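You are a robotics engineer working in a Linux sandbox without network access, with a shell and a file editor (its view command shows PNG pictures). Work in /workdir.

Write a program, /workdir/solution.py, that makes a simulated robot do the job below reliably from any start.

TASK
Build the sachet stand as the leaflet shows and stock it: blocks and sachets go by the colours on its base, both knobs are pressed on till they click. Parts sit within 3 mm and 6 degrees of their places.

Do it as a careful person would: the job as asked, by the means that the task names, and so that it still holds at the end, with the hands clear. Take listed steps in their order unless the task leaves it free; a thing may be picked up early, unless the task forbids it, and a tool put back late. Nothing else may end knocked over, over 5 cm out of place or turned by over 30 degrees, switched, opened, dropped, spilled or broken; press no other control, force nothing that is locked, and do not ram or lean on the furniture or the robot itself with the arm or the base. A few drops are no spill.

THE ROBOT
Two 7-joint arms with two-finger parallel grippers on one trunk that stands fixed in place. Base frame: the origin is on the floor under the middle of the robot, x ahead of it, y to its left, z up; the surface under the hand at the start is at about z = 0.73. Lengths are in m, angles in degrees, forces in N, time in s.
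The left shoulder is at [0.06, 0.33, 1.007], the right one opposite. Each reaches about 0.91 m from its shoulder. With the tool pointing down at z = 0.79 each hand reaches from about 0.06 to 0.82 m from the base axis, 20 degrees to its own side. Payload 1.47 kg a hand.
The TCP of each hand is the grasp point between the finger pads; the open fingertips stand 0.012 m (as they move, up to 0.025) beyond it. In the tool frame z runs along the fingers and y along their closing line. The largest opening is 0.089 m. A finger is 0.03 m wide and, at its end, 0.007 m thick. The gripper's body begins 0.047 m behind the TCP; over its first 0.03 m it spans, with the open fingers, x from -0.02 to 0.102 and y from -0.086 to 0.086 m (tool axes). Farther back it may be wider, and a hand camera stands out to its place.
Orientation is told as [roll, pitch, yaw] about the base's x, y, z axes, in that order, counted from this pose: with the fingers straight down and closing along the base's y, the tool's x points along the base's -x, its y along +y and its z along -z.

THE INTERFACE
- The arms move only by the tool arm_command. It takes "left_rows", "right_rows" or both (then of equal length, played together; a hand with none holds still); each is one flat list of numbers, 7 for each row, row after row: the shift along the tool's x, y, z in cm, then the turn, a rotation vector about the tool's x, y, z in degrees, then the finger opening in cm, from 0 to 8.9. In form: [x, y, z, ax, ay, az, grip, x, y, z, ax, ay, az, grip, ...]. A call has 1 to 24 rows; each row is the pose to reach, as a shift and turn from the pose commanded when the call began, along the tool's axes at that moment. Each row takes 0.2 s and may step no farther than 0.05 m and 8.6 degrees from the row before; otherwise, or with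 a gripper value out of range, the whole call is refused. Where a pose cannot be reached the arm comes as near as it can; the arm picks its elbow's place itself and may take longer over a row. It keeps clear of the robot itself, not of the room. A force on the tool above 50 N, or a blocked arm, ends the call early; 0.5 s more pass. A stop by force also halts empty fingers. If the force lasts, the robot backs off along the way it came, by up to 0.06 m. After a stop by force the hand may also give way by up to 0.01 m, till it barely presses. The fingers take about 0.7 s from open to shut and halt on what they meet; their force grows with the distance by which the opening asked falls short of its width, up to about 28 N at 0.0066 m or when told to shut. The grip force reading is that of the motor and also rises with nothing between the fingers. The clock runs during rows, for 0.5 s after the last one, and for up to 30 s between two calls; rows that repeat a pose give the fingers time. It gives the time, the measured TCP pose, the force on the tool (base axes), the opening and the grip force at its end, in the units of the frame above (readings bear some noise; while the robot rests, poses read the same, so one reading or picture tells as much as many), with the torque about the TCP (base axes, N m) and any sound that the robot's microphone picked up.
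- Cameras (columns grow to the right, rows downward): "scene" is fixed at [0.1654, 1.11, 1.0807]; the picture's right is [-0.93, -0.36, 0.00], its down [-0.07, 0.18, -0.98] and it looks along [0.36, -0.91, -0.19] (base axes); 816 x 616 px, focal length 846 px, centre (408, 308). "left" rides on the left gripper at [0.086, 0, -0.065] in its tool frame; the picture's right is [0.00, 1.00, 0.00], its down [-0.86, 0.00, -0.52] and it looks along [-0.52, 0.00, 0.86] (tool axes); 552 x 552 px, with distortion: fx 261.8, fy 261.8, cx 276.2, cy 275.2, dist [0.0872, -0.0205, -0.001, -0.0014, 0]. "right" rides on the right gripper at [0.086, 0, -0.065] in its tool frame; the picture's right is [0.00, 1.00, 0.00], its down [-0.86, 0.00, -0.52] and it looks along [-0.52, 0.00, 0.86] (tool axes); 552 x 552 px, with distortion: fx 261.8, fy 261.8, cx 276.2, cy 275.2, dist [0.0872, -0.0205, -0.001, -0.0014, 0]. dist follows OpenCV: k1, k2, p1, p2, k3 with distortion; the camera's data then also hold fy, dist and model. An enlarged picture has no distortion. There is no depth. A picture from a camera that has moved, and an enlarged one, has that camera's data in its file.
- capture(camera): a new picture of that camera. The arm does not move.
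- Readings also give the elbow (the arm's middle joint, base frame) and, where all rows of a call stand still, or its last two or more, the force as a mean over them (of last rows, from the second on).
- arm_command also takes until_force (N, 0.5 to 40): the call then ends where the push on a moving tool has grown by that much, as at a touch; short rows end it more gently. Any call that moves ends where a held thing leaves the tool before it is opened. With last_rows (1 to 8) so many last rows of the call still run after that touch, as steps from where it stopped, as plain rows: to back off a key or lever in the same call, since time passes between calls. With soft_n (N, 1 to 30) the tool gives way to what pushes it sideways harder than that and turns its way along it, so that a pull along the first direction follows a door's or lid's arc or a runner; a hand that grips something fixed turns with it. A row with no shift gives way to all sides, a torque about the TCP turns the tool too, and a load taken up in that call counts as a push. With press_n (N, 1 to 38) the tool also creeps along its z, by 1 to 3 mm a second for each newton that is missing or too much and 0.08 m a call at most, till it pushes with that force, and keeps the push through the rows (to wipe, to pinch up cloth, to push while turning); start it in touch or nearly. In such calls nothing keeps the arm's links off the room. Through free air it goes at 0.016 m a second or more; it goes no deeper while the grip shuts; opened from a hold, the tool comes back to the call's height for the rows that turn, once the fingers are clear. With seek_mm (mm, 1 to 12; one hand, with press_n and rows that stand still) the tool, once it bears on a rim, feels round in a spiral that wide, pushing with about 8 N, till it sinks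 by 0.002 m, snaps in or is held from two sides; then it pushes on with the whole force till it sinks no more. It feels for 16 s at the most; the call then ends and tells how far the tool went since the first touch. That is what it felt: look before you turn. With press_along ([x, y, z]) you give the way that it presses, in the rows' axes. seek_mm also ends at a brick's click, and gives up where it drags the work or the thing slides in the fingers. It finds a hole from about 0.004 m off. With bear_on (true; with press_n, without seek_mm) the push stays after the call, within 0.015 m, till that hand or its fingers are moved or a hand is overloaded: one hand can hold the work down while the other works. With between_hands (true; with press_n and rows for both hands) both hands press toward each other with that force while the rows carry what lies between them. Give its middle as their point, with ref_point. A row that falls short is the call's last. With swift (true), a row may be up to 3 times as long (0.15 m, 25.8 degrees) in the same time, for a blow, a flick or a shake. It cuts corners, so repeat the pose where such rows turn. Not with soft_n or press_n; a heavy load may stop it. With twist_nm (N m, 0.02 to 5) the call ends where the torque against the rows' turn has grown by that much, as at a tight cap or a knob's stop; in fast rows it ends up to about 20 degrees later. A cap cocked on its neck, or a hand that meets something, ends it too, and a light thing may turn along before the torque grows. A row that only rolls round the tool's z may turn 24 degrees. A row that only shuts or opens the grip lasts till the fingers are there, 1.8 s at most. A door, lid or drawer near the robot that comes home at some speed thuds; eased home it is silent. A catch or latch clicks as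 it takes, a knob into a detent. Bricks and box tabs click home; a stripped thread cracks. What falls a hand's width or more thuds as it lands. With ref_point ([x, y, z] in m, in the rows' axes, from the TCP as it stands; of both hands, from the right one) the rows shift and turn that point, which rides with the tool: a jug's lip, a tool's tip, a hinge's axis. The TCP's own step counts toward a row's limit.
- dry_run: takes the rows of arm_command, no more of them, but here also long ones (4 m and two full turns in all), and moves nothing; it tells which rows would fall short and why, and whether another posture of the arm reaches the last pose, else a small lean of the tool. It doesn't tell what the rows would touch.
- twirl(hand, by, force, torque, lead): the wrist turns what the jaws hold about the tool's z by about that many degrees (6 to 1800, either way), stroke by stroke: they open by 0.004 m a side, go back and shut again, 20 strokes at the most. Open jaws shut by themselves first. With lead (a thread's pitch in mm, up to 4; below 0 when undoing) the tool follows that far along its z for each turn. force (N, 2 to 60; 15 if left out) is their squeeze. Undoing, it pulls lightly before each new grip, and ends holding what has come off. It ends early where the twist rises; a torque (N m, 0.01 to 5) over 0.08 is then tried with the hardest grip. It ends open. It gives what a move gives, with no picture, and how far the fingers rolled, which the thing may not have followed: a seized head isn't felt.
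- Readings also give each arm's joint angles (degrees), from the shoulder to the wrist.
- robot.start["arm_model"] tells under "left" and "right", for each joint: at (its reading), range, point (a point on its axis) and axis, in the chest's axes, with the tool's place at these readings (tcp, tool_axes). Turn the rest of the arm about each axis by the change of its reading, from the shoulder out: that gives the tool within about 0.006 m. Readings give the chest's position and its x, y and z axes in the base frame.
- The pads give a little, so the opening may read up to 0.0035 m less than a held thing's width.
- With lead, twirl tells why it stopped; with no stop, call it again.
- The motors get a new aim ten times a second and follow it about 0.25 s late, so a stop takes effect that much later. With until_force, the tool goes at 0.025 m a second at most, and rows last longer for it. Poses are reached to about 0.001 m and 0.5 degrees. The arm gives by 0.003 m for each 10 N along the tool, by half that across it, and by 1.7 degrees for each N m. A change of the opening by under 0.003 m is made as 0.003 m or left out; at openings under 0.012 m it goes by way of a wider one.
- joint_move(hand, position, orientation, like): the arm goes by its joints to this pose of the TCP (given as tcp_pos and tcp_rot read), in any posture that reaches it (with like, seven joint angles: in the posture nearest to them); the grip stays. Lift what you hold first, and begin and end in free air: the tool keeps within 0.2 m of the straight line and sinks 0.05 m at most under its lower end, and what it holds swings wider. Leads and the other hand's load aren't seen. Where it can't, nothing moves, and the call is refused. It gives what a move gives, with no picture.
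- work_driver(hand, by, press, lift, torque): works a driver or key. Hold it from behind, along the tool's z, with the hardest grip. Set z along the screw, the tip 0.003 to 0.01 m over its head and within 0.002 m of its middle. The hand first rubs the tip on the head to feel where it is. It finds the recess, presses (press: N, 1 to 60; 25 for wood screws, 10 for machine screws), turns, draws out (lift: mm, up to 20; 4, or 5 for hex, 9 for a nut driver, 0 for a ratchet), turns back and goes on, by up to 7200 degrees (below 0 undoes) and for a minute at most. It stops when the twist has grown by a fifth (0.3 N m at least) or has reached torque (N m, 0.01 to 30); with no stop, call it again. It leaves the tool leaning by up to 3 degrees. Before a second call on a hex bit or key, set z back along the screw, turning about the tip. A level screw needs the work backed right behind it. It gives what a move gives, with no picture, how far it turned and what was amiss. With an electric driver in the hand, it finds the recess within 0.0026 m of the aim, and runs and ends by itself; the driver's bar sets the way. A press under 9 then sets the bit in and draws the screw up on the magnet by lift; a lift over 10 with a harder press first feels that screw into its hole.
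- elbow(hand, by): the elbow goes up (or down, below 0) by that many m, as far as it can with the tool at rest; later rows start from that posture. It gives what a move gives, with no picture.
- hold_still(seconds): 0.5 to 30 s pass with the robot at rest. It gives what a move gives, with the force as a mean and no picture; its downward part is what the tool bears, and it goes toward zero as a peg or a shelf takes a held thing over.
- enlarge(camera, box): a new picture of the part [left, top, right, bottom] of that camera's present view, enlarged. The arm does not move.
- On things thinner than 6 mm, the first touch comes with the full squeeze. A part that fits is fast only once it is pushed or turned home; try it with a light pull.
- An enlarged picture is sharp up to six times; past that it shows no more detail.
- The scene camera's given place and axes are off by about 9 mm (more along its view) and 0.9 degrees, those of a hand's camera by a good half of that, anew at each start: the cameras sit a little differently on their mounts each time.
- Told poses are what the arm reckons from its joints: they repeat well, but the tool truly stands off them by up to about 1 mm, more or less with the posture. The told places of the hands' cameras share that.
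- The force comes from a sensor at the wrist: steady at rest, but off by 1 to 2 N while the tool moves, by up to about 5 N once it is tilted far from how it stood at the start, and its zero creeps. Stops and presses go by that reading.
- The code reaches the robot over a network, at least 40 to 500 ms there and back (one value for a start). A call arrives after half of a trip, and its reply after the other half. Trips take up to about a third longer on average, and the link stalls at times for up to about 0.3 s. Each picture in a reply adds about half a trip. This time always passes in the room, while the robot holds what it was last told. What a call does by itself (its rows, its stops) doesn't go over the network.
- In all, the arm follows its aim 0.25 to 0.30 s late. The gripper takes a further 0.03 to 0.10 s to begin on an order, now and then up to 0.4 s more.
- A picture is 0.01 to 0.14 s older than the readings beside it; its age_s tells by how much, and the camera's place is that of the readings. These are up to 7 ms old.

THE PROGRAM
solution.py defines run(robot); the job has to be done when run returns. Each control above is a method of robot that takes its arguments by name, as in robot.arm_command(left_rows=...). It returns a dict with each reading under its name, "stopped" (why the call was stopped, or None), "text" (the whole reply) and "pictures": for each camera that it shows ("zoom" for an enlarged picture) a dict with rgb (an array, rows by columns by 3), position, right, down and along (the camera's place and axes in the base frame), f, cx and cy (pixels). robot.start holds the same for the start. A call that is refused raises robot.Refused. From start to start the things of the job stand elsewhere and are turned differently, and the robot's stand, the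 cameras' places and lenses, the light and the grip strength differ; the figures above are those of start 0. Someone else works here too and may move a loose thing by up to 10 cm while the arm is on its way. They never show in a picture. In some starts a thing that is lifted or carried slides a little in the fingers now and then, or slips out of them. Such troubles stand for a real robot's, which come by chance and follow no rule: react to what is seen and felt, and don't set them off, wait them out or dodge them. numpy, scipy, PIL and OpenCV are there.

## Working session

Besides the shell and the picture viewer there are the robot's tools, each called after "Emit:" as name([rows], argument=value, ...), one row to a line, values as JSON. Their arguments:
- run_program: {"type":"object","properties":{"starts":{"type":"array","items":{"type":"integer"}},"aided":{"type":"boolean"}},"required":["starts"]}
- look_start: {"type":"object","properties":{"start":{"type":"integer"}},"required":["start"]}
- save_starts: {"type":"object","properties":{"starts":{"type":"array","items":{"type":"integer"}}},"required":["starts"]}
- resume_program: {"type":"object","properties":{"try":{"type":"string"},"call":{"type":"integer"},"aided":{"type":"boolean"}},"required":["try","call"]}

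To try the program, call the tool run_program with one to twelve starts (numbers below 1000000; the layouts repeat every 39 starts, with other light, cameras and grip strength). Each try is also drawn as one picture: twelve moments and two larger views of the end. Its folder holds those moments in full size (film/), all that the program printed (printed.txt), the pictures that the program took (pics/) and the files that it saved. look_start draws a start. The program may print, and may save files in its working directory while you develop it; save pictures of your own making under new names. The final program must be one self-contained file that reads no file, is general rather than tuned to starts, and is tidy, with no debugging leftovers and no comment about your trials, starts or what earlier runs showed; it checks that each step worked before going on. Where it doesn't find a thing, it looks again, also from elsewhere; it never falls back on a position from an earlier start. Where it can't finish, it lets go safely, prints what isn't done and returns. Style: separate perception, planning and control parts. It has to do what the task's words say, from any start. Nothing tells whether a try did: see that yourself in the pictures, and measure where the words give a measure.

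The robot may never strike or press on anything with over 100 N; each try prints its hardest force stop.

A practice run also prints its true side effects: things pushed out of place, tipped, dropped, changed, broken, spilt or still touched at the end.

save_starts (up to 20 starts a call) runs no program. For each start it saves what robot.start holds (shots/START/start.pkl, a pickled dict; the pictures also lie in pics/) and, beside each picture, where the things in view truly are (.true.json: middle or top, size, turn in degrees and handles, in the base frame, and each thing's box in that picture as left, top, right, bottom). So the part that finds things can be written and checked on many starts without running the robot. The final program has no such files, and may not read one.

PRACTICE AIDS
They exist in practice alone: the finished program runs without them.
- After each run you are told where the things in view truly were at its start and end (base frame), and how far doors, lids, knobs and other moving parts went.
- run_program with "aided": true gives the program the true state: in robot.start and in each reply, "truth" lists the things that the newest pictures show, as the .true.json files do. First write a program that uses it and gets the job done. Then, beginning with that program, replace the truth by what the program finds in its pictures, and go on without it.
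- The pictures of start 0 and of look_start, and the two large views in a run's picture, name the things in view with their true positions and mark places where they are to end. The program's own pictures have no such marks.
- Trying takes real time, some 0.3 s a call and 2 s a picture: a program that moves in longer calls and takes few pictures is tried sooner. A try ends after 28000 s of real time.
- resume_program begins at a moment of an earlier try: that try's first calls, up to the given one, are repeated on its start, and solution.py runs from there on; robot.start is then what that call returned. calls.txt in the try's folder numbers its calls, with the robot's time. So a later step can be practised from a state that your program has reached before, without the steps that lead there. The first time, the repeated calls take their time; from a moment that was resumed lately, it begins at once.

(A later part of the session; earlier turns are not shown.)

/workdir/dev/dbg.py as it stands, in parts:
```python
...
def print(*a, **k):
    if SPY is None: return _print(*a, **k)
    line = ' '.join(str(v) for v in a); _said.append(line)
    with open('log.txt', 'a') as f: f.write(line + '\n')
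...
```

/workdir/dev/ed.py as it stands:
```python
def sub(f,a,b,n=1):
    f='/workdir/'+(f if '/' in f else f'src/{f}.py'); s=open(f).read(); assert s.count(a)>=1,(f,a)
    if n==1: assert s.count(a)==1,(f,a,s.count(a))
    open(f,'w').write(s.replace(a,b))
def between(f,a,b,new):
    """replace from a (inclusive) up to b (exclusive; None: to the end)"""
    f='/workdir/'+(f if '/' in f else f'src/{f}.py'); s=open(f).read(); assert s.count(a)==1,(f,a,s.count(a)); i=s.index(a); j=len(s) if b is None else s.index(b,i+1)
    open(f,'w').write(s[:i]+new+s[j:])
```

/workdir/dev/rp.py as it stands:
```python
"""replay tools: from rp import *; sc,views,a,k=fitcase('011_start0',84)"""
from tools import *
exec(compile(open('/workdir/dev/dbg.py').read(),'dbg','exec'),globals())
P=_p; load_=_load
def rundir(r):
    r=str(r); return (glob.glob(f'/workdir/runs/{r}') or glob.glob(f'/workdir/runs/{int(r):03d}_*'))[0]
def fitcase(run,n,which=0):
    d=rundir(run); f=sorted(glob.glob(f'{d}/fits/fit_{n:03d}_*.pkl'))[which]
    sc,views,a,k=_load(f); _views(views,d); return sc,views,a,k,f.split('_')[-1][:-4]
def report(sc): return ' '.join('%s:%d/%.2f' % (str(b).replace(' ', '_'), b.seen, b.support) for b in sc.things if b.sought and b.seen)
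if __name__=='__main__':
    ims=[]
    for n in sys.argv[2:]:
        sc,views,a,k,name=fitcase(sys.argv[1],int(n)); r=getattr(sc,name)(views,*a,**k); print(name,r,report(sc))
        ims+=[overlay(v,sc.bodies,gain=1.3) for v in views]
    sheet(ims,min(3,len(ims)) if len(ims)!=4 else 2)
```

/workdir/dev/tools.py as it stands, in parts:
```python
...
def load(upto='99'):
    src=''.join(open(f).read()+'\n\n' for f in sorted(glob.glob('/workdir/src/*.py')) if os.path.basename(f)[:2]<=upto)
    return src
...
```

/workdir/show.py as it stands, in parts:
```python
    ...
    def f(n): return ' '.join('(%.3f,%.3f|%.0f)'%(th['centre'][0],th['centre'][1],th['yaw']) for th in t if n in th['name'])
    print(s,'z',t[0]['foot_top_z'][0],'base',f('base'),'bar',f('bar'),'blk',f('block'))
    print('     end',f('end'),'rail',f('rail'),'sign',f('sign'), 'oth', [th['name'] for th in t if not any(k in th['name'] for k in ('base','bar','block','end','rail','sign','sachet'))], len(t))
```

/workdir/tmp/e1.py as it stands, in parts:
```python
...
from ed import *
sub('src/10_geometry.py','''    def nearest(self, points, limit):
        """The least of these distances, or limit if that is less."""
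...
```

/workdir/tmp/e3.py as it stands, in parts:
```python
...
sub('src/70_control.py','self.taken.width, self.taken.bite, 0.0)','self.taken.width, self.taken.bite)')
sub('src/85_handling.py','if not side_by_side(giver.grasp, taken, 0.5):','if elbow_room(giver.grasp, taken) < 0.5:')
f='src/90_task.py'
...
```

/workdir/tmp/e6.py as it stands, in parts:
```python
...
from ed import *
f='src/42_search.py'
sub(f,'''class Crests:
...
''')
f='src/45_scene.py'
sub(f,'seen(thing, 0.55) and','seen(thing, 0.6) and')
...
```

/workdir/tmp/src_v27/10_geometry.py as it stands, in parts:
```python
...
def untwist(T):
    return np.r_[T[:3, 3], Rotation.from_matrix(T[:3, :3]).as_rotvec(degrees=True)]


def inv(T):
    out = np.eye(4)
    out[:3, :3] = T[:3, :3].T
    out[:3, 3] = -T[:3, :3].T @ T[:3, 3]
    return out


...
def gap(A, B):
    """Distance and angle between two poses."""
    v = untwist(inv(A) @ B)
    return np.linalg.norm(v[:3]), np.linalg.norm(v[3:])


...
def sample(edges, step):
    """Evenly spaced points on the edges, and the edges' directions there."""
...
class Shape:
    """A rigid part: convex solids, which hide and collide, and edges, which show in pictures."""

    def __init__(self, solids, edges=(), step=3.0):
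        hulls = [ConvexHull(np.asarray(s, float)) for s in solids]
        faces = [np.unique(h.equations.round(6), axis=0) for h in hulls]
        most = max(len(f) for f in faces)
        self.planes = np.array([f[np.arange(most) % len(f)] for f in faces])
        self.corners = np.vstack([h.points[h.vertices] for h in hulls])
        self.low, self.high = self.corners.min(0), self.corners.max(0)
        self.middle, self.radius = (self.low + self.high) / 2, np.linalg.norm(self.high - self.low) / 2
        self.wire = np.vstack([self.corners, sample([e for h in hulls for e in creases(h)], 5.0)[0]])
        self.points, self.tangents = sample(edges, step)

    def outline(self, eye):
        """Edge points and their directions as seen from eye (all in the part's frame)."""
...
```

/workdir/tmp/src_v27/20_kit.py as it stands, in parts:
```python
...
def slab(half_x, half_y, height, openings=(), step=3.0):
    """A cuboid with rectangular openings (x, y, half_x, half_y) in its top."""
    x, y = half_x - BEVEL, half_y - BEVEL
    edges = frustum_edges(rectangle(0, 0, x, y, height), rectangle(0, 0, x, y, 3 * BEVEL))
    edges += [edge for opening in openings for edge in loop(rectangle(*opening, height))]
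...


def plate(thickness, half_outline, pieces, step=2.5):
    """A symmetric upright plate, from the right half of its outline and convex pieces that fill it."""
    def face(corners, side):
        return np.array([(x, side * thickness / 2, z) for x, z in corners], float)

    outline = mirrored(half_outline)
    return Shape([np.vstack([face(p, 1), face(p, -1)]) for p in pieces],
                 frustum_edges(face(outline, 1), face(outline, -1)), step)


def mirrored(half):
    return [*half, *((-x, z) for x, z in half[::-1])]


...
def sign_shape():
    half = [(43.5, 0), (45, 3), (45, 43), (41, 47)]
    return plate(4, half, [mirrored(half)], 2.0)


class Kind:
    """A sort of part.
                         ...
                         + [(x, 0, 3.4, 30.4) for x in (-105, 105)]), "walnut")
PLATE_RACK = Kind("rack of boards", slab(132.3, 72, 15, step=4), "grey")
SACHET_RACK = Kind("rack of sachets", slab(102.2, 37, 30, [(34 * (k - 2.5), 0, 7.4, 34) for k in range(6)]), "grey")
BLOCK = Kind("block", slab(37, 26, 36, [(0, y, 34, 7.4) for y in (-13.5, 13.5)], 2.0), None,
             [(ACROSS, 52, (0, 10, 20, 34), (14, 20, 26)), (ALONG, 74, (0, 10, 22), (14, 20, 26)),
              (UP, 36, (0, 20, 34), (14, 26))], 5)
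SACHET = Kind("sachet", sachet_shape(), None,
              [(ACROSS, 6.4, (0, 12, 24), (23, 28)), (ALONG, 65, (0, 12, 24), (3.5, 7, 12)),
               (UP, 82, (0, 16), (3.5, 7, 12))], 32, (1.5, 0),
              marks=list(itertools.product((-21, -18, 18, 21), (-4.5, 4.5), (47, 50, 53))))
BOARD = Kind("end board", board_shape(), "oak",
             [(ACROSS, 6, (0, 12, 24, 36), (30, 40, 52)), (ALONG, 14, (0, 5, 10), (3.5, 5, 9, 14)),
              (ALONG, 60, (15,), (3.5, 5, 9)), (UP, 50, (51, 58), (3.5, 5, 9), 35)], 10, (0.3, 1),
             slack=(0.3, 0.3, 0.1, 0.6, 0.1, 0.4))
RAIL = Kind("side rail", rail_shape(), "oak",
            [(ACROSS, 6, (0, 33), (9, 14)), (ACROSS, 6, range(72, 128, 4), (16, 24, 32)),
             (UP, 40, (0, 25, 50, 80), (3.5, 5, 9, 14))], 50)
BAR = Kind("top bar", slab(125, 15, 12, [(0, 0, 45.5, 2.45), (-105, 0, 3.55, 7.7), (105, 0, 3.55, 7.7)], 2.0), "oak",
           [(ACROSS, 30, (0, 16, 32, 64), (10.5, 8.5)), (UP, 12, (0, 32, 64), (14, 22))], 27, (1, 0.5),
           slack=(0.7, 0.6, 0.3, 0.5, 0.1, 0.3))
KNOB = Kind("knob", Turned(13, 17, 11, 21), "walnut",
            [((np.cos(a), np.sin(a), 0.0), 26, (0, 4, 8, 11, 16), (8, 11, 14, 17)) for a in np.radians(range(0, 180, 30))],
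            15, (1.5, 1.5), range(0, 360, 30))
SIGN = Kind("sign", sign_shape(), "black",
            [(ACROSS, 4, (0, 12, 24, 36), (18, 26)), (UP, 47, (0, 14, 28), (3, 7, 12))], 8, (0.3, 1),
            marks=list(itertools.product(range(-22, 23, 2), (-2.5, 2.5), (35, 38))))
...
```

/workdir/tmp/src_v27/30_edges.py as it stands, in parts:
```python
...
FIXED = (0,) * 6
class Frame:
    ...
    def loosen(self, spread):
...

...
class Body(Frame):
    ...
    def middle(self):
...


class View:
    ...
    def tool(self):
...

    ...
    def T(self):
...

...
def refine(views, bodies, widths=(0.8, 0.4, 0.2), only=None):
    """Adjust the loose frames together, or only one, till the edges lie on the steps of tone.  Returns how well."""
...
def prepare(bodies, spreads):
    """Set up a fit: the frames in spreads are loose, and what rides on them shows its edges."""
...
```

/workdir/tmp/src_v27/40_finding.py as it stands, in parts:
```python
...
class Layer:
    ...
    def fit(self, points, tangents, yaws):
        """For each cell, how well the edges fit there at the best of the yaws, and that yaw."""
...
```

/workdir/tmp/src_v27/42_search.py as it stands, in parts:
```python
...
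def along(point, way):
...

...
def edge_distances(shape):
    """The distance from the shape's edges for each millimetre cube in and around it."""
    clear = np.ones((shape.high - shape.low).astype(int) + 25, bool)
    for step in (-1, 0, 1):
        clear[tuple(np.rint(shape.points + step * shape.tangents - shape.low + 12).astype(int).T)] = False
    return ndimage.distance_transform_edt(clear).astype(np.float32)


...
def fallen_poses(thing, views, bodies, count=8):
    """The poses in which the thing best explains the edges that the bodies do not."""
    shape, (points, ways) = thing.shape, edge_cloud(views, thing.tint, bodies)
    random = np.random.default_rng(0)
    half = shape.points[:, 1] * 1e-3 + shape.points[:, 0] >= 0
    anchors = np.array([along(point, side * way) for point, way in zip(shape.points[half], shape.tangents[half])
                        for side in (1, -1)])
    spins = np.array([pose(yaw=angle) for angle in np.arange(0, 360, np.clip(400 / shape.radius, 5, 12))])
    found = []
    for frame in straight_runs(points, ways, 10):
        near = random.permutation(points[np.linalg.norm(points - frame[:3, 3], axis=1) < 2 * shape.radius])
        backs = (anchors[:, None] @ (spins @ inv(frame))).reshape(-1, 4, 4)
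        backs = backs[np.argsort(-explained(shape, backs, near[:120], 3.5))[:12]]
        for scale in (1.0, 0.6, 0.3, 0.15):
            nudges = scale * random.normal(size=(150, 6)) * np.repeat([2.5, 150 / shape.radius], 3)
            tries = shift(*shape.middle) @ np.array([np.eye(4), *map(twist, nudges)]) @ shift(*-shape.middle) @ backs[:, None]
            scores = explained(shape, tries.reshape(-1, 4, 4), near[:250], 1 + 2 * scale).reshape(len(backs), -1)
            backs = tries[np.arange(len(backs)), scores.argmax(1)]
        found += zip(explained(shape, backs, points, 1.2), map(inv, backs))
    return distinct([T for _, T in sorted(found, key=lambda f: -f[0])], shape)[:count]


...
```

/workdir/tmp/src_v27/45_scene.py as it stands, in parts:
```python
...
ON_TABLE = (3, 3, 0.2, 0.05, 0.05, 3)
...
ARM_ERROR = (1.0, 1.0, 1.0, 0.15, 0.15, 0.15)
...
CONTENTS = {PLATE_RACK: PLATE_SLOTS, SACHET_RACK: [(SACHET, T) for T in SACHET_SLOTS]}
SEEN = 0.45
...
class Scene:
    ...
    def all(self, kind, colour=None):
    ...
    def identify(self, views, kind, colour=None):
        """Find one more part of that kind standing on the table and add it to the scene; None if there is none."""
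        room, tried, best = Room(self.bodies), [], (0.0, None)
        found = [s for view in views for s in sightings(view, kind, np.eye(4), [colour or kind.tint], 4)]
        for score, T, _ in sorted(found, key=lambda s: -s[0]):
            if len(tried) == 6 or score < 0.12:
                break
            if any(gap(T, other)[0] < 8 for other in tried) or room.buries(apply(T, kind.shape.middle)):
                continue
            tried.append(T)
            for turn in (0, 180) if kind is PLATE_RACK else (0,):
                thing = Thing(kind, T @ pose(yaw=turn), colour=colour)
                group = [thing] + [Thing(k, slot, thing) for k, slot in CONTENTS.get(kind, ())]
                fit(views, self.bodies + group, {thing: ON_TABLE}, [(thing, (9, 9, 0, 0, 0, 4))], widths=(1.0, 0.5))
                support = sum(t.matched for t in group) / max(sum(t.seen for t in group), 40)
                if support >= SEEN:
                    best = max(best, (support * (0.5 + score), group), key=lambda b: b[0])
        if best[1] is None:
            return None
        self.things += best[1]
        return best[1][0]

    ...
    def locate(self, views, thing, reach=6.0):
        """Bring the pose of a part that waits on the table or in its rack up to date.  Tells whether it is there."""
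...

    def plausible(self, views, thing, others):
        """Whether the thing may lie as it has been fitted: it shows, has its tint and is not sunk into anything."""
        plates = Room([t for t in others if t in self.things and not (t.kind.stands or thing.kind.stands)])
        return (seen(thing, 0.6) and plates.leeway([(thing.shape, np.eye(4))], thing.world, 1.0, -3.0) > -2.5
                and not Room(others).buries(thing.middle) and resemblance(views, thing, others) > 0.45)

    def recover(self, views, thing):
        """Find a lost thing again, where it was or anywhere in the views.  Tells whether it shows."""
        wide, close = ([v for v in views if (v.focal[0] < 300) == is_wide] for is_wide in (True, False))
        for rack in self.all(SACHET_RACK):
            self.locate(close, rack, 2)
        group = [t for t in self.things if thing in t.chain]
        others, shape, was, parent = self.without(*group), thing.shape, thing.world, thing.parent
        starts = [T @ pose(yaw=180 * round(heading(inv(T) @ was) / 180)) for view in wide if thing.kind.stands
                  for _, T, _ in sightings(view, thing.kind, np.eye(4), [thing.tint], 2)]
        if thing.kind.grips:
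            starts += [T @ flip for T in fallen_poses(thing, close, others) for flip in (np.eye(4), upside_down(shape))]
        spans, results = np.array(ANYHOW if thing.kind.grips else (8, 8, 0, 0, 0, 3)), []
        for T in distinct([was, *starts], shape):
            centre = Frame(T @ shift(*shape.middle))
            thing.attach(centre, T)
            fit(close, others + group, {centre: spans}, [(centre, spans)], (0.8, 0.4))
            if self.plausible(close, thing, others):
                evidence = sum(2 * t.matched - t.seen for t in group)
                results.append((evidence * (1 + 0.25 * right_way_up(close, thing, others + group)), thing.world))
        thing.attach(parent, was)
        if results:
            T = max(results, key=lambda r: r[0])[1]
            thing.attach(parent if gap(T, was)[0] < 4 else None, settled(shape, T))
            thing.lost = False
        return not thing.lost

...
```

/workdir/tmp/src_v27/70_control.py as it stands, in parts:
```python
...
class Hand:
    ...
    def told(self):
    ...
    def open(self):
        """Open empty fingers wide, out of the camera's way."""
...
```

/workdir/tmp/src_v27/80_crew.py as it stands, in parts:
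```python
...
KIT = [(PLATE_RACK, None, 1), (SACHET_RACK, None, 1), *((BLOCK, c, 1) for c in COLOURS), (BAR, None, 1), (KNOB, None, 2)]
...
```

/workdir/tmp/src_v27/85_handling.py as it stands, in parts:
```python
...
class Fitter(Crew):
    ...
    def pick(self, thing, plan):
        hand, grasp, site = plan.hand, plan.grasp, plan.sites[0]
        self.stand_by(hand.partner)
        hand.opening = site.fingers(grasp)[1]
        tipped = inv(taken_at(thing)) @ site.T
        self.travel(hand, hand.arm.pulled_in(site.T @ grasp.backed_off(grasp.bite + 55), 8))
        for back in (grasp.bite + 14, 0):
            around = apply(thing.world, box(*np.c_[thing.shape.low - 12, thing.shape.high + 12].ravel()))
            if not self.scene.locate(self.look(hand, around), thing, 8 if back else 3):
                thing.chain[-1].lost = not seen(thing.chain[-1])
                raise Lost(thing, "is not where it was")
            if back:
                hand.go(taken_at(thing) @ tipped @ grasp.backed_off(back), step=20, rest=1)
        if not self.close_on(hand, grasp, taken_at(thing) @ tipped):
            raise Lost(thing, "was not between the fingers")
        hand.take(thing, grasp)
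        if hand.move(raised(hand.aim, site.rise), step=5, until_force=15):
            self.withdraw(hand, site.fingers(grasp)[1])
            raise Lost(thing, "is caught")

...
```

View /workdir/tmp/m.png

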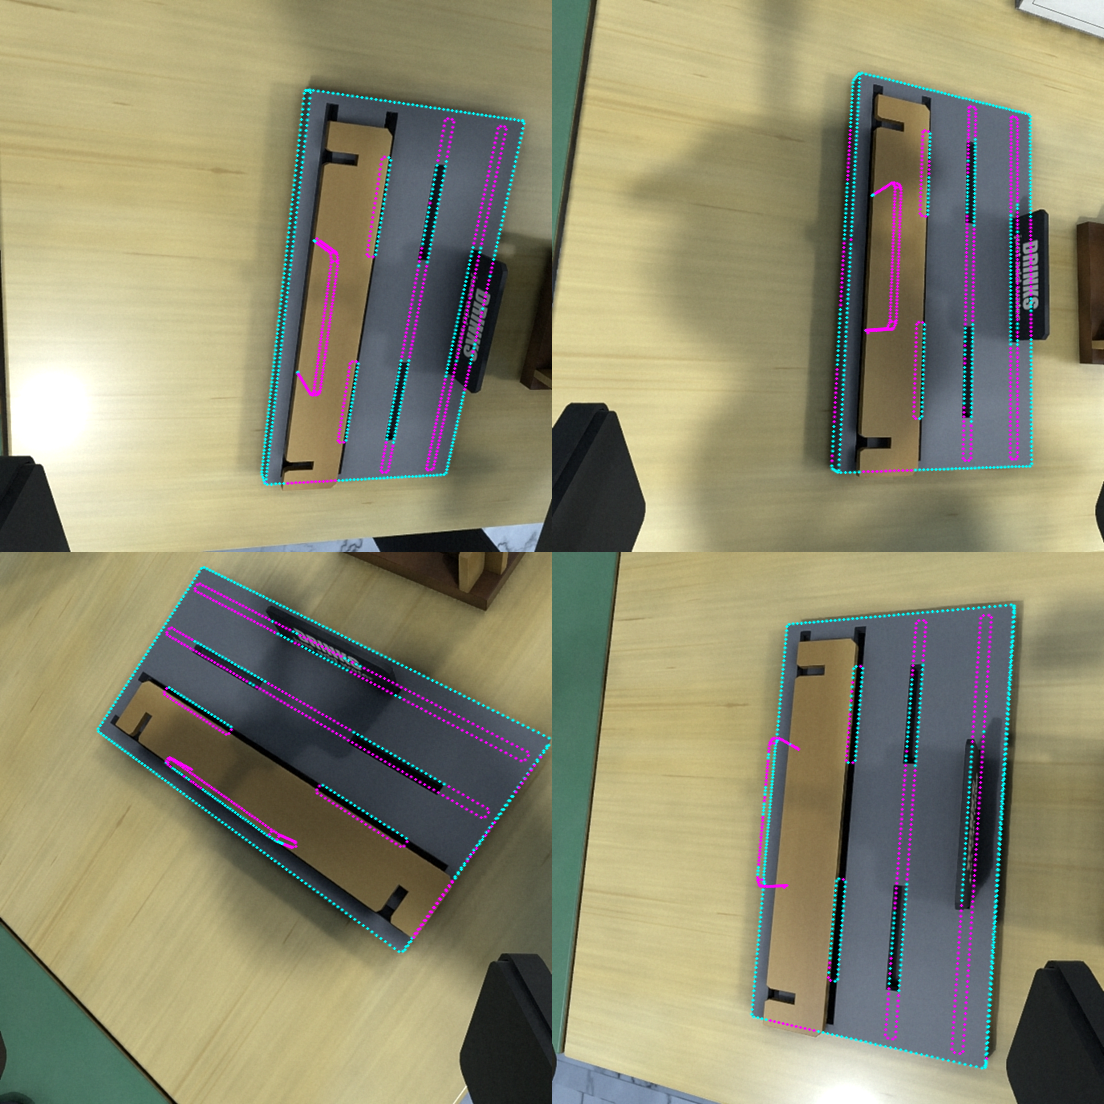

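```bash
cd /workdir && grep -h -A2 "recover" runs/027_start{0,4,6,7,8,9,12}/log.txt runs/02[2-6]*/log.txt | grep truth | cut -c1-330 | sed -e "s/'foot_top_z'/z/g" -e "s/'tilt'/t/g" | head -50
```

```text
      truth [('plum sachet', [589.0, -161.0, 735.0], {'yaw': -84.0, t: 90, z: [0.73, 0.739]})] middle [ 590.28 -161.02  734.4 ]
      truth [('end board', [640.0, 358.0, 778.0], {'yaw': -3.0, t: 90, z: [0.775, 0.781]})] middle [640.12 358.42 777.1 ]
      truth [] middle [698.29 127.66 740.5 ]
      truth [] middle [717.57  36.21 740.5 ]
      truth [('side rail', [548.0, 248.0, 760.0], {'yaw': 0.0, t: 2, z: [0.735, 0.785]})] middle [549.01 248.99 757.99]
      truth [('side rail', [547.0, 194.0, 748.0], {'yaw': 0.0, t: 90, z: [0.745, 0.751]})] middle [546.94 194.71 745.93]
      truth [] middle [684.03  82.47 740.5 ]
      truth [] middle [540.57 139.14 890.43]
      truth [] middle [540.57 139.14 890.43]
      truth [] middle [540.57 139.14 890.43]
      truth [] middle [540.57 139.14 890.43]
      truth [] middle [540.57 139.14 890.43]
      truth [] middle [540.57 139.14 890.43]
      truth [] middle [540.57 139.14 890.43]
      truth [('cherry sachet', [462.0, -235.0, 775.0], {'yaw': -90.0, t: 4, z: [0.734, 0.816]})] middle [ 462.92 -234.01  775.49]
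      truth [('end board', [495.0, 197.0, 777.0], {'yaw': 24.0, t: 86, z: [0.744, 0.81]})] middle [494.03 197.9  776.27]
      truth [('end board', [450.0, 193.0, 749.0], {'yaw': 32.0, t: 89, z: [0.744, 0.753]})] middle [449.28 194.08 747.82]
      truth [('end board', [630.0, 223.0, 748.0], {'yaw': -6.0, t: 90, z: [0.744, 0.752]})] middle [629.3  223.45 747.57]
      truth [('side rail', [538.0, 340.0, 748.0], {'yaw': 2.0, t: 90, z: [0.745, 0.751]})] middle [536.88 340.39 747.58]
      truth [('side rail', [545.0, 308.0, 755.0], {'yaw': 0.0, t: 8, z: [0.735, 0.775]})] middle [544.6  308.57 754.54]
      truth [] middle [ 436.86  204.12 1012.83]
      truth [] middle [ 436.86  204.12 1012.83]
      truth [] middle [ 436.86  204.12 1012.83]
      truth [] middle [ 436.86  204.12 1012.83]
      truth [] middle [ 436.86  204.12 1012.83]
      truth [] middle [ 436.86  204.12 1012.83]
      truth [] middle [845.3  -71.53 799.79]
      truth [('plum sachet', [630.0, -254.0, 786.0], {'yaw': -24.0, t: 73, z: [0.746, 0.825]})] middle [ 630.23 -253.41  785.59]
      truth [('lime sachet', [579.0, -234.0, 775.0], {'yaw': -90.0, t: 0, z: [0.734, 0.816]})] middle [ 579.61 -233.59  776.04]
      truth [('end board', [662.0, 276.0, 816.0], {'yaw': 0.0, t: 4, z: [0.735, 0.897]})] middle [662.51 277.36 814.92]
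      truth [('lime sachet', [631.0, -184.0, 775.0], {'yaw': -90.0, t: 1, z: [0.734, 0.816]})] middle [ 632.33 -183.95  775.72]
      truth [('end board', [482.0, 360.0, 814.0], {'yaw': -3.0, t: 29, z: [0.737, 0.892]})] middle [481.36 361.05 813.22]
      truth [] middle [544.8  341.02 737.5 ]
      truth [('side rail', [545.0, 360.0, 755.0], {'yaw': 0.0, t: 0, z: [0.735, 0.775]})] middle [544.73 360.87 753.26]
      truth [('side rail', [545.0, 398.0, 755.0], {'yaw': 0.0, t: 0, z: [0.735, 0.775]})] middle [544.86 400.6  753.42]
      truth [('side rail', [536.0, 381.0, 748.0], {'yaw': 0.0, t: 90, z: [0.745, 0.751]})] middle [535.98 381.16 746.78]
      truth [('top bar', [442.0, 13.0, 736.0], {'yaw': -91.0, t: 0, z: [0.73, 0.742]})] middle [441.57  13.49 736.  ]
      truth [] middle [683.49  93.16 740.5 ]
      truth [] middle [658.68  12.6  740.5 ]
      truth [] middle [552.29 398.45 758.54]
      truth [('drinks sign', [545.0, 284.0, 758.0], {'yaw': 0.0, t: 0, z: [0.735, 0.782]})] middle [544.77 284.49 756.57]
      truth [('plum sachet', [639.0, -275.0, 735.0], {'yaw': 21.0, t: 90, z: [0.73, 0.739]})] middle [ 638.85 -274.62  734.4 ]
      truth [('end board', [694.0, 11.0, 742.0], {'yaw': -8.0, t: 96, z: [0.729, 0.754]})] middle [693.1   11.56 740.89]
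      truth [('end board', [532.0, 37.0, 764.0], {'yaw': 13.0, t: 99, z: [0.726, 0.803]})] middle [530.91  37.58 763.89]
      truth [('plum sachet', [545.0, -285.0, 775.0], {'yaw': -90.0, t: 1, z: [0.734, 0.816]})] middle [ 547.17 -286.41  774.51]
      truth [('lime sachet', [682.0, -284.0, 775.0], {'yaw': -90.0, t: 2, z: [0.734, 0.816]})] middle [ 683.26 -285.76  776.54]
      truth [('end board', [663.0, 222.0, 816.0], {'yaw': 0.0, t: 0, z: [0.735, 0.897]})] middle [662.42 221.1  815.44]
      truth [('side rail', [622.0, 204.0, 754.0], {'yaw': -3.0, t: 73, z: [0.745, 0.763]})] middle [621.45 203.37 753.06]
      truth [('plum sachet', [526.0, -145.0, 735.0], {'yaw': -117.0, t: 90, z: [0.73, 0.739]})] middle [ 526.32 -144.17  735.36]
      truth [('plum sachet', [525.0, -145.0, 735.0], {'yaw': -117.0, t: 90, z: [0.73, 0.739]})] middle [ 525.88 -144.97  735.32]
```

```bash
cd /workdir && cat > tmp/e.py <<'E'
from ed import *
sub('20_kit','''PLATE_RACK = Kind("rack of boards", slab(132.3, 72, 15, step=4), "grey")''',
'''PLATE_RACK = Kind("rack of boards", slab(132.3, 72, 15, [(0, 57, 126.3, 3.6), (0, 19, 126.3, 3.6), (-68.2, -19, 31, 3.6),
                                                          (68.2, -19, 31, 3.6), (0, -57, 46.1, 2.6)], 4), "grey")''')
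E
./py tmp/e.py; cat > dev/t15.py <<'E'
"""identify regression on the saved surveys"""
from rp import *
def truth(start):
    L=[]
    for f in glob.glob(f'shots/{start%39}/pics/*true.json'):
        d=json.load(open(f)); L+=d if isinstance(d,list) else d['things']
    return L
NAMES={SIGN:'drinks sign',BOARD:'end board',RAIL:'side rail',BLOCK:'sachet block',BAR:'top bar',KNOB:'knob',SACHET:'sachet'}
for d in sorted(glob.glob('runs/0*')):
    fs=sorted(glob.glob(d+'/fits/*identify.pkl'))
    if len(fs)<2 or d<'runs/'+(sys.argv[1] if len(sys.argv)>1 else '019'): continue
    try: sc,views,a,k,_=fitcase(os.path.basename(d),int(fs[1].split('fit_')[-1][:3]))
    except Exception as e: print(d,'cannot load',repr(e)[:60]); continue
    sc.things=sc.things[:1]; t=time.time(); out=[]; tr=truth(int(d.split('start')[1]))
    for kind,colour,count in KIT[:int(os.environ.get('N',9))]:
        for _ in range(count):
            n=len(sc.things); th=sc.identify(views,kind,colour); g=sc.things[n:]
            if th is None: out.append('%s NONE'%kind.name); continue
            err=max(min([np.linalg.norm(1000*np.array(x['centre'])[:2]-m.middle[:2]) for x in tr if NAMES[m.kind] in x['name'] and 'centre' in x]+[99]) for m in g if m.kind in NAMES)
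            out.append('%.2f/%.1f%s'%(sum(m.matched for m in g)/sum(m.seen for m in g),err,'!!' if err>3.5 else ''))
    print(d[5:],' '.join(out),'%.0fs'%(time.time()-t),flush=True)
E
N=2 ./py dev/t15.py
```

```text
Traceback (most recent call last):
  File "/workdir/dev/t15.py", line 17, in <module>
    n=len(sc.things); th=sc.identify(views,kind,colour); g=sc.things[n:]
                         ~~~~~~~~~~~^^^^^^^^^^^^^^^^^^^
  File "dbg", line 66, in g
  File "src", line 1018, in identify
  File "src", line 991, in bodies
AttributeError: 'Thing' object has no attribute 'lost'
```

```bash
cd /workdir && sed -i 's/^P=_p; load_=_load/P=_p; load_=_load; Thing.lost=False/' dev/rp.py && N=2 ./py dev/t15.py
```

```text
019_start2 rack of boards NONE rack of sachets NONE 37s
019_start3 rack of boards NONE rack of sachets NONE 37s
019_start4 rack of boards NONE rack of sachets NONE 35s
019_start5 rack of boards NONE rack of sachets NONE 39s
019_start6 rack of boards NONE rack of sachets NONE 39s
020_start1 rack of boards NONE rack of sachets NONE 43s
020_start10 rack of boards NONE rack of sachets NONE 42s
020_start11 rack of boards NONE rack of sachets NONE 37s
020_start12 rack of boards NONE rack of sachets NONE 35s
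020_start13 rack of boards NONE rack of sachets NONE 39s
020_start2 rack of boards NONE rack of sachets NONE 41s
020_start3 rack of boards NONE rack of sachets NONE 41s
020_start5 rack of boards NONE rack of sachets NONE 38s
020_start7 rack of boards NONE rack of sachets NONE 39s
Still running in the background as job /tmp/bash_jobs.1000/50f0c9ee7e9e (pid 7764).
```

```bash
cd /workdir && kill -- -$(cat /tmp/bash_jobs.1000/50f0c9ee7e9e/pid); cat > tmp/a.py <<'E'
from rp import *
for run in ('020_start7','027_start8'):
    sc,views,a,k,_=fitcase(run,33,1) if run>'027' else fitcase(run,int(sorted(glob.glob(f'runs/{run}/fits/*identify.pkl'))[1].split('fit_')[-1][:3]),1)
    print(_,a,len(views),[v.file for v in views],[str(t) for t in sc.things],[P(v.T) for v in views])
E
./py tmp/a.py; ls runs/020_start7/fits | head -4; ps aux --sort=-%cpu | head -4 | cut -c1-150
```

```text
identify (<tools.Kind object at 0x7fc3a8f8e950>, None) 4 ['004_left', '005_right', '012_left', '025_right'] ['base', 'rack of boards', 'sign', 'end board', 'end board', 'side rail', 'side rail', 'rack of sachets', 'sachet', 'sachet', 'sachet', 'sachet', 'sachet', 'sachet', 'red block', 'green block', 'blue block', 'top bar', 'knob'] ['(672.7 195.6 1170.9 | 117.1 -131.1 -7.7)', '(664.7 -191.5 1161.4 | 130.7 -117.0 -5.8)', '(656.8 28.6 1129.6 | 92.8 -150.8 -8.7)', '(645.4 74.1 1119.4 | 154.4 -81.5 -3.6)']
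identify (<tools.Kind object at 0x7fc3a8f8e950>, None) 4 ['005_left', '006_right', '013_left', '026_right'] ['base', 'rack of boards', 'sign', 'end board', 'end board', 'side rail', 'side rail', 'rack of sachets', 'sachet', 'sachet', 'sachet', 'sachet', 'sachet', 'sachet', 'red block', 'green block', 'blue block', 'top bar', 'knob'] ['(670.0 195.1 1163.0 | 117.3 -130.7 -6.9)', '(663.0 -190.9 1170.8 | 131.0 -116.6 -6.4)', '(577.9 66.6 1120.5 | 92.5 -150.2 -8.4)', '(564.4 115.2 1129.4 | 158.7 -72.5 -3.9)']
fit_005_identify.pkl
fit_032_calibrate.pkl
fit_032_identify.pkl
fit_035_locate.pkl
USER       PID %CPU %MEM    VSZ   RSS TTY      STAT START   TIME COMMAND
agent     7767  141  0.0      0     0 ?        Z    19:55  13:58 [python3.13] <defunct>
root         1  0.3  0.3  66528 14296 ?        S<Ll 15:17   1:04 /process_api --firecracker-init --addr 0.0.0.0:2024 --max-ws-buffer-size 32768 --bloc
```

```bash
cd /workdir && sed -i "s/int(fs\[1\].split('fit_')\[-1\]\[:3\]))$/int(fs[1].split('fit_')[-1][:3]),-1)/" dev/t15.py && N=2 ./py dev/t15.py
```

```text
019_start2 0.78/1.5 0.66/3.4 11s
019_start3 0.74/1.0 0.59/2.6 13s
019_start4 0.75/0.8 0.63/2.9 13s
019_start5 0.79/1.4 0.67/2.7 14s
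019_start6 0.68/0.8 0.56/2.3 10s
020_start1 0.78/1.7 0.64/3.7!! 13s
020_start10 0.72/1.2 0.69/3.4 11s
020_start11 0.71/0.8 0.66/2.1 11s
020_start12 0.72/0.8 0.64/2.5 11s
020_start13 0.74/0.6 0.68/1.9 10s
020_start2 0.78/1.2 0.66/3.5!! 11s
020_start3 0.73/1.1 0.60/3.0 12s
020_start5 0.79/1.4 0.67/2.9 12s
020_start7 0.69/1.0 0.65/2.8 10s
020_start9 0.71/0.9 0.61/3.0 11s
021_start0 0.73/0.6 0.63/2.6 10s
021_start4 0.76/0.7 0.64/2.7 11s
022_start0 0.75/0.7 0.63/2.7 9s
022_start4 0.76/0.7 0.63/2.7 10s
022_start6 0.68/0.7 0.56/2.1 9s
022_start8 0.72/0.7 0.61/3.1 9s
027_start0 0.75/0.7 0.63/2.6 10s
027_start12 0.73/1.0 0.64/2.4 10s
027_start3 0.73/1.4 0.60/2.8 11s
027_start4 0.76/0.8 0.64/2.6 10s
027_start6 0.68/0.7 0.56/2.4 8s
027_start7 0.69/0.9 0.66/2.7 9s
027_start8 0.73/0.8 0.61/3.1 9s
027_start9 0.71/1.0 0.61/3.2 10s
```

```bash
cd /workdir && cat > tmp/a.py <<'E'
from rp import *
for d in sorted(glob.glob('runs/02[07]*')):
    fs=sorted(glob.glob(d+'/fits/*identify.pkl'))
    sc,views,a,k,_=fitcase(os.path.basename(d),int(fs[1].split('fit_')[-1][:3]),-1)
    sc.things=sc.things[:1]; log=[]
    import tools
    f0=tools.fit
    def spy(v,b,sp,se=(),widths=()):
        th=se[0][0]; T0=th.T.copy(); f0(v,b,sp,se,widths); g=[t for t in b if th in t.chain]
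        log.append((T0,th.T.copy(),sum(t.matched for t in g)/sum(t.seen for t in g)))
    Scene.identify.__closure__
    tools.fit=spy; th=sc.identify(views,PLATE_RACK); tools.fit=f0
    good=[(np.abs(untwist(inv(th.T)@T0))[[0,1,5]].round(0).tolist(),round(s,2)) for T0,T,s in log if max(gap(T,th.T))<2]
    bad=[s for T0,T,s in log if max(gap(T,th.T))>=2]
    print(d[5:],good,'best wrong %.2f'%max(bad),flush=True)
E
./py tmp/a.py
```

```text
020_start1 [([0.0, 2.0, 0.0], 0.78)] best wrong 0.46
020_start10 [([0.0, 0.0, 0.0], 0.72)] best wrong 0.46
020_start11 [([2.0, 7.0, 0.0], 0.71), ([2.0, 9.0, 0.0], 0.71)] best wrong 0.42
020_start12 [([0.0, 1.0, 0.0], 0.72)] best wrong 0.41
020_start13 [([1.0, 7.0, 0.0], 0.74), ([1.0, 9.0, 0.0], 0.75)] best wrong 0.45
020_start2 [([0.0, 0.0, 0.0], 0.78), ([0.0, 10.0, 2.0], 0.78)] best wrong 0.50
020_start3 [([1.0, 0.0, 0.0], 0.73)] best wrong 0.43
020_start5 [([1.0, 0.0, 0.0], 0.79)] best wrong 0.47
020_start7 [([1.0, 8.0, 0.0], 0.69), ([1.0, 8.0, 0.0], 0.69)] best wrong 0.40
020_start9 [([1.0, 1.0, 0.0], 0.71)] best wrong 0.36
027_start0 [([1.0, 8.0, 0.0], 0.75), ([1.0, 8.0, 0.0], 0.75)] best wrong 0.43
027_start12 [([0.0, 0.0, 0.0], 0.73)] best wrong 0.42
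027_start3 [([1.0, 0.0, 0.0], 0.73), ([1.0, 10.0, 2.0], 0.73)] best wrong 0.43
027_start4 [([1.0, 0.0, 0.0], 0.76), ([1.0, 10.0, 2.0], 0.76)] best wrong 0.41
027_start6 [([1.0, 7.0, 0.0], 0.68), ([1.0, 9.0, 0.0], 0.68)] best wrong 0.36
027_start7 [([1.0, 8.0, 0.0], 0.69), ([1.0, 8.0, 0.0], 0.69)] best wrong 0.41
027_start8 [([1.0, 7.0, 2.0], 0.73)] best wrong 0.42
027_start9 [([0.0, 2.0, 0.0], 0.71)] best wrong 0.36
```

```bash
cd /workdir && cat > tmp/e.py <<'E'
from ed import *
sub('45_scene','''                fit(views, self.bodies + group, {thing: ON_TABLE}, [(thing, (9, 9, 0, 0, 0, 4))], widths=(1.0, 0.5))
                support = sum(t.matched for t in group) / max(sum(t.seen for t in group), 40)
                if support >= SEEN:
''','''                searches = [(thing, (reach, reach, 0, 0, 0, 4)) for reach in ((16, 5) if kind in CONTENTS else (9,))]
                fit(views, self.bodies + group, {thing: ON_TABLE}, searches, widths=(1.0, 0.5))
                support = sum(t.matched for t in group) / max(sum(t.seen for t in group), 40)
                if support >= (0.55 if kind is PLATE_RACK else SEEN):
''')
sub('85_handling','''thing, 8 if back else 3):''','''thing, 8 if back and not thing.parent else 3):''')
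sub('45_scene','''        for rack in self.all(SACHET_RACK):
            self.locate(close, rack, 2)
''','''        self.align(close)
''')
sub('45_scene','''    def plausible(self''','''    def align(self, views):
        """Fit the racks and the base, and with them the drift of the arm in each of the views."""
        for rack in self.all(SACHET_RACK):
            self.locate(views, rack, 2)
        roots = [t for t in self.bodies if t in self.things and not t.kind.grips and not t.lost]
        prepare(self.bodies, {root: (0.5, 0.5, 0, 0, 0, 0.2) for root in roots})
        for view in views:
            view.drift.loosen(ARM_ERROR)
        refine(views, self.bodies, (1.0, 0.6, 0.3))
        for view in views:
            view.drift.loosen(FIXED)

    def plausible(self''')
E
./py tmp/e.py; cat > tmp/a.py <<'E'
from rp import *
for run,call in [('027_start4',555),('027_start4',369),('027_start6',565),('027_start12',401),('027_start7',344)]:
    sc,views,a,k,name=fitcase(run,call); close=[v for v in views if v.focal[0]>300]
    sc.align(close); print(run,call,report(sc)); print('   ',[(v.tool[:3,3]-v.told[:3,3]).round(1).tolist() for v in close])
E
./py tmp/a.py; ./py dev/cl.py 027_start4 555
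```

```text
027_start4 555 base:841/0.83 rack_of_boards:3154/0.81 sign:114/0.96 end_board:932/0.84 side_rail:520/0.54 side_rail:555/0.93 red_sachet:150/0.61 green_sachet:356/0.89 green_sachet:390/0.95 red_block:273/0.73 green_block:548/0.74 top_bar:610/0.92 knob:314/0.84
    [[-0.0, 0.1, 1.0], [0.2, -0.6, 1.2], [-0.8, -1.2, 1.1], [1.0, -0.0, 1.0], [0.3, 0.2, 0.6]]
027_start4 369 base:755/0.80 rack_of_boards:3032/0.75 sign:691/0.75 end_board:1054/0.79 side_rail:212/0.99 side_rail:419/0.69 green_sachet:31/0.84 green_sachet:340/0.75 green_block:354/0.82
    [[-0.1, -0.2, -0.1], [0.3, -0.6, 0.8], [-0.4, -1.2, -0.4], [0.8, 0.6, -0.1], [0.4, 0.6, -0.2]]
027_start6 565 base:890/0.75 rack_of_boards:3036/0.26 sign:727/0.35 end_board:1223/0.77 side_rail:453/0.66 side_rail:1574/0.33 green_sachet:368/0.61 red_sachet:48/0.50 green_sachet:406/0.68 red_block:97/0.88 green_block:704/0.75
    [[0.7, 0.1, 0.7], [-0.2, 0.4, 1.1], [-0.1, -0.1, 0.7], [0.7, -0.2, 0.3], [0.7, -0.1, 0.5]]
027_start12 401 base:709/0.75 rack_of_boards:2660/0.72 sign:738/0.26 end_board:1116/0.84 side_rail:1228/0.97 side_rail:101/0.96 green_sachet:111/0.66 green_block:210/0.87
    [[0.8, 0.4, -0.2], [0.3, -0.1, 0.7], [0.4, 0.8, -0.2], [0.6, 0.4, 0.6], [0.9, 0.6, 0.5]]
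027_start7 344 base:1345/0.82 rack_of_boards:2048/0.67 sign:712/0.87 end_board:161/0.93 side_rail:1162/0.86 side_rail:1112/0.85 green_sachet:698/0.87 red_sachet:235/0.73 green_sachet:788/0.85 red_block:405/0.84 green_block:1177/0.88
    [[0.1, 0.1, 0.5], [0.1, 0.3, 1.2], [0.4, -0.1, 1.2], [0.5, 0.0, 1.0], [-0.4, 0.0, 0.1]]
5 views; cloud 1877 2.7s
False (540.6 139.2 866.9 | 0.1 0.0 0.2) [540.57 139.14 890.43] sign:973/0.21
     97 [529. 139. 726.]  -1.9 0.2 -16.1) sup 0.60 seen 503 res 0.78 up 0.00 False
     95 [526. 138. 726.]  173.3 -24.5 -0.9) sup 0.59 seen 539 res 0.82 up 0.00 False
     -94 [550. 133. 746.]  17.7 119.8 118.5) sup 0.44 seen 760 res 0.81 up -1.00 False
     -95 [522. 142. 726.]  0.1 5.9 171.6) sup 0.40 seen 485 res 0.83 up 0.00 False
     -119 [524. 142. 725.]  13.2 178.2 -6.5) sup 0.38 seen 503 res 0.60 up 0.00 False
```

View /workdir/tmp/m.png

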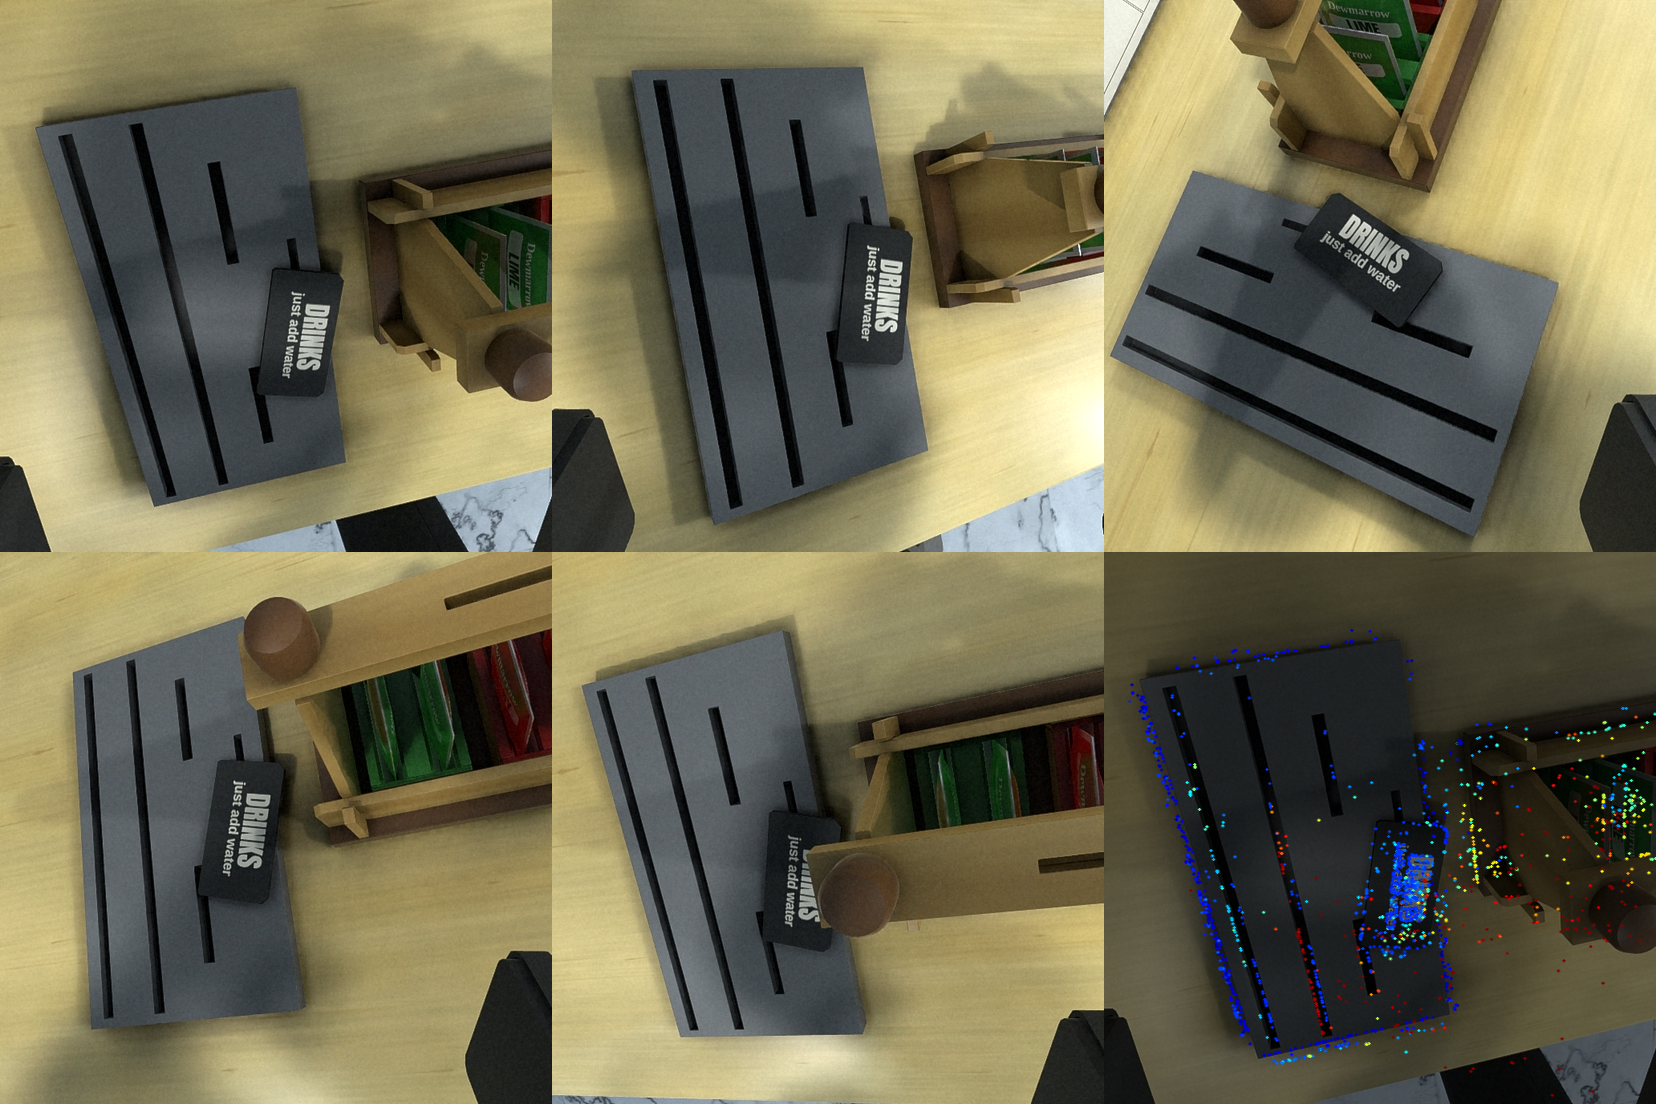

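```bash
cd /workdir && cat > tmp/e.py <<'E'
from ed import *
sub('10_geometry','''    """A rigid part: convex solids, which hide and collide, and edges, which show in pictures."""

    def __init__(self, solids, edges=(), step=3.0):''','''    """A rigid part: convex solids, which hide and collide; edges, which show in pictures; strokes of print, which may."""

    def __init__(self, solids, edges=(), step=3.0, strokes=()):''')
sub('10_geometry','''        self.points, self.tangents = sample(edges, step)
''','''        self.points, self.tangents = sample(edges, step)
        self.drawn = sample([*edges, *strokes], step)
''')
sub('20_kit','def plate(thickness, half_outline, pieces, step=2.5):','def plate(thickness, half_outline, pieces, step=2.5, strokes=()):')
sub('20_kit','face(outline, -1)), step)','face(outline, -1)), step, strokes)')
sub('20_kit','''    return plate(4, half, [mirrored(half)], 2.0)''','''    lettering = [np.array([(x, y, foot), (x, y, head)]) for reach, foot, head in ((24, 24.6, 40.8), (30, 15.6, 21.2))
                 for x in range(-reach, reach + 1, 3) for y in (-2, 2)]
    return plate(4, half, [mirrored(half)], 2.0, lettering)''')
sub('42_search','''    clear = np.ones((shape.high - shape.low).astype(int) + 25, bool)
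    for step in (-1, 0, 1):
        clear[tuple(np.rint(shape.points + step * shape.tangents - shape.low + 12).astype(int).T)] = False''','''    clear, (points, tangents) = np.ones((shape.high - shape.low).astype(int) + 25, bool), shape.drawn
    for step in (-1, 0, 1):
        clear[tuple(np.rint(points + step * tangents - shape.low + 12).astype(int).T)] = False''')
sub('42_search','''    half = shape.points[:, 1] * 1e-3 + shape.points[:, 0] >= 0
    anchors = np.array([along(point, side * way) for point, way in zip(shape.points[half], shape.tangents[half])
                        for side in (1, -1)])''','''    anchors = np.array([along(point, side * way) for point, way in zip(*shape.drawn) for side in (1, -1)
                        if point[0] + 1e-3 * point[1] >= 0])''')
E
./py tmp/e.py; ./py dev/cl.py 027_start4 555 572;  ./py dev/cl.py 027_start8 698
```

```text
5 views; cloud 1877 2.8s
True (531.9 162.3 746.7 | 89.6 -12.9 -12.5) [525.34 139.77 746.64] sign:960/0.14
     539 [525. 140. 747.]  89.6 -12.9 -12.5) sup 0.86 seen 741 res 0.84 up 1.00 True
     520 [525. 140. 747.]  -17.2 -119.2 118.4) sup 0.85 seen 736 res 0.85 up 1.00 True
     443 [525. 140. 747.]  -89.1 12.5 -12.9) sup 0.80 seen 747 res 0.86 up -1.00 True
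     414 [525. 140. 747.]  16.4 118.0 119.0) sup 0.78 seen 738 res 0.85 up -1.00 True
     -108 [521. 125. 746.]  91.3 -13.3 -12.3) sup 0.43 seen 760 res 0.50 up -0.96 False
5 views; cloud 2155 2.6s
True (531.9 162.3 746.9 | 90.2 -12.9 -12.4) [525.38 139.75 746.58] sign:991/0.42
     626 [525. 140. 747.]  90.2 -12.9 -12.4) sup 0.92 seen 748 res 0.83 up 1.00 True
     624 [525. 140. 747.]  90.1 -12.9 -12.4) sup 0.92 seen 748 res 0.83 up 1.00 True
     546 [525. 140. 747.]  -88.5 12.3 -12.9) sup 0.86 seen 754 res 0.86 up -1.00 True
     543 [525. 140. 747.]  -88.6 12.3 -12.9) sup 0.86 seen 753 res 0.85 up -1.00 True
     -112 [521. 125. 746.]  91.2 -13.0 -12.4) sup 0.43 seen 786 res 0.46 up -0.84 False
5 views; cloud 1588 2.5s
True (545.5 284.9 734.7 | 0.1 -0.8 -180.0) [545.43 285.07 758.21] sign:571/0.54
     552 [545. 285. 758.]  -0.0 180.0 -0.6) sup 0.89 seen 706 res 0.94 up -1.00 True
     551 [545. 285. 758.]  0.1 -0.8 -180.0) sup 0.89 seen 703 res 0.94 up 1.00 True
     356 [545. 289. 759.]  0.3 -12.9 179.4) sup 0.75 seen 702 res 0.95 up 0.88 True
     336 [545. 291. 759.]  0.3 -20.8 178.7) sup 0.73 seen 722 res 0.96 up 0.26 True
     316 [545. 289. 759.]  0.0 179.4 14.1) sup 0.72 seen 716 res 0.95 up -0.84 True
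```

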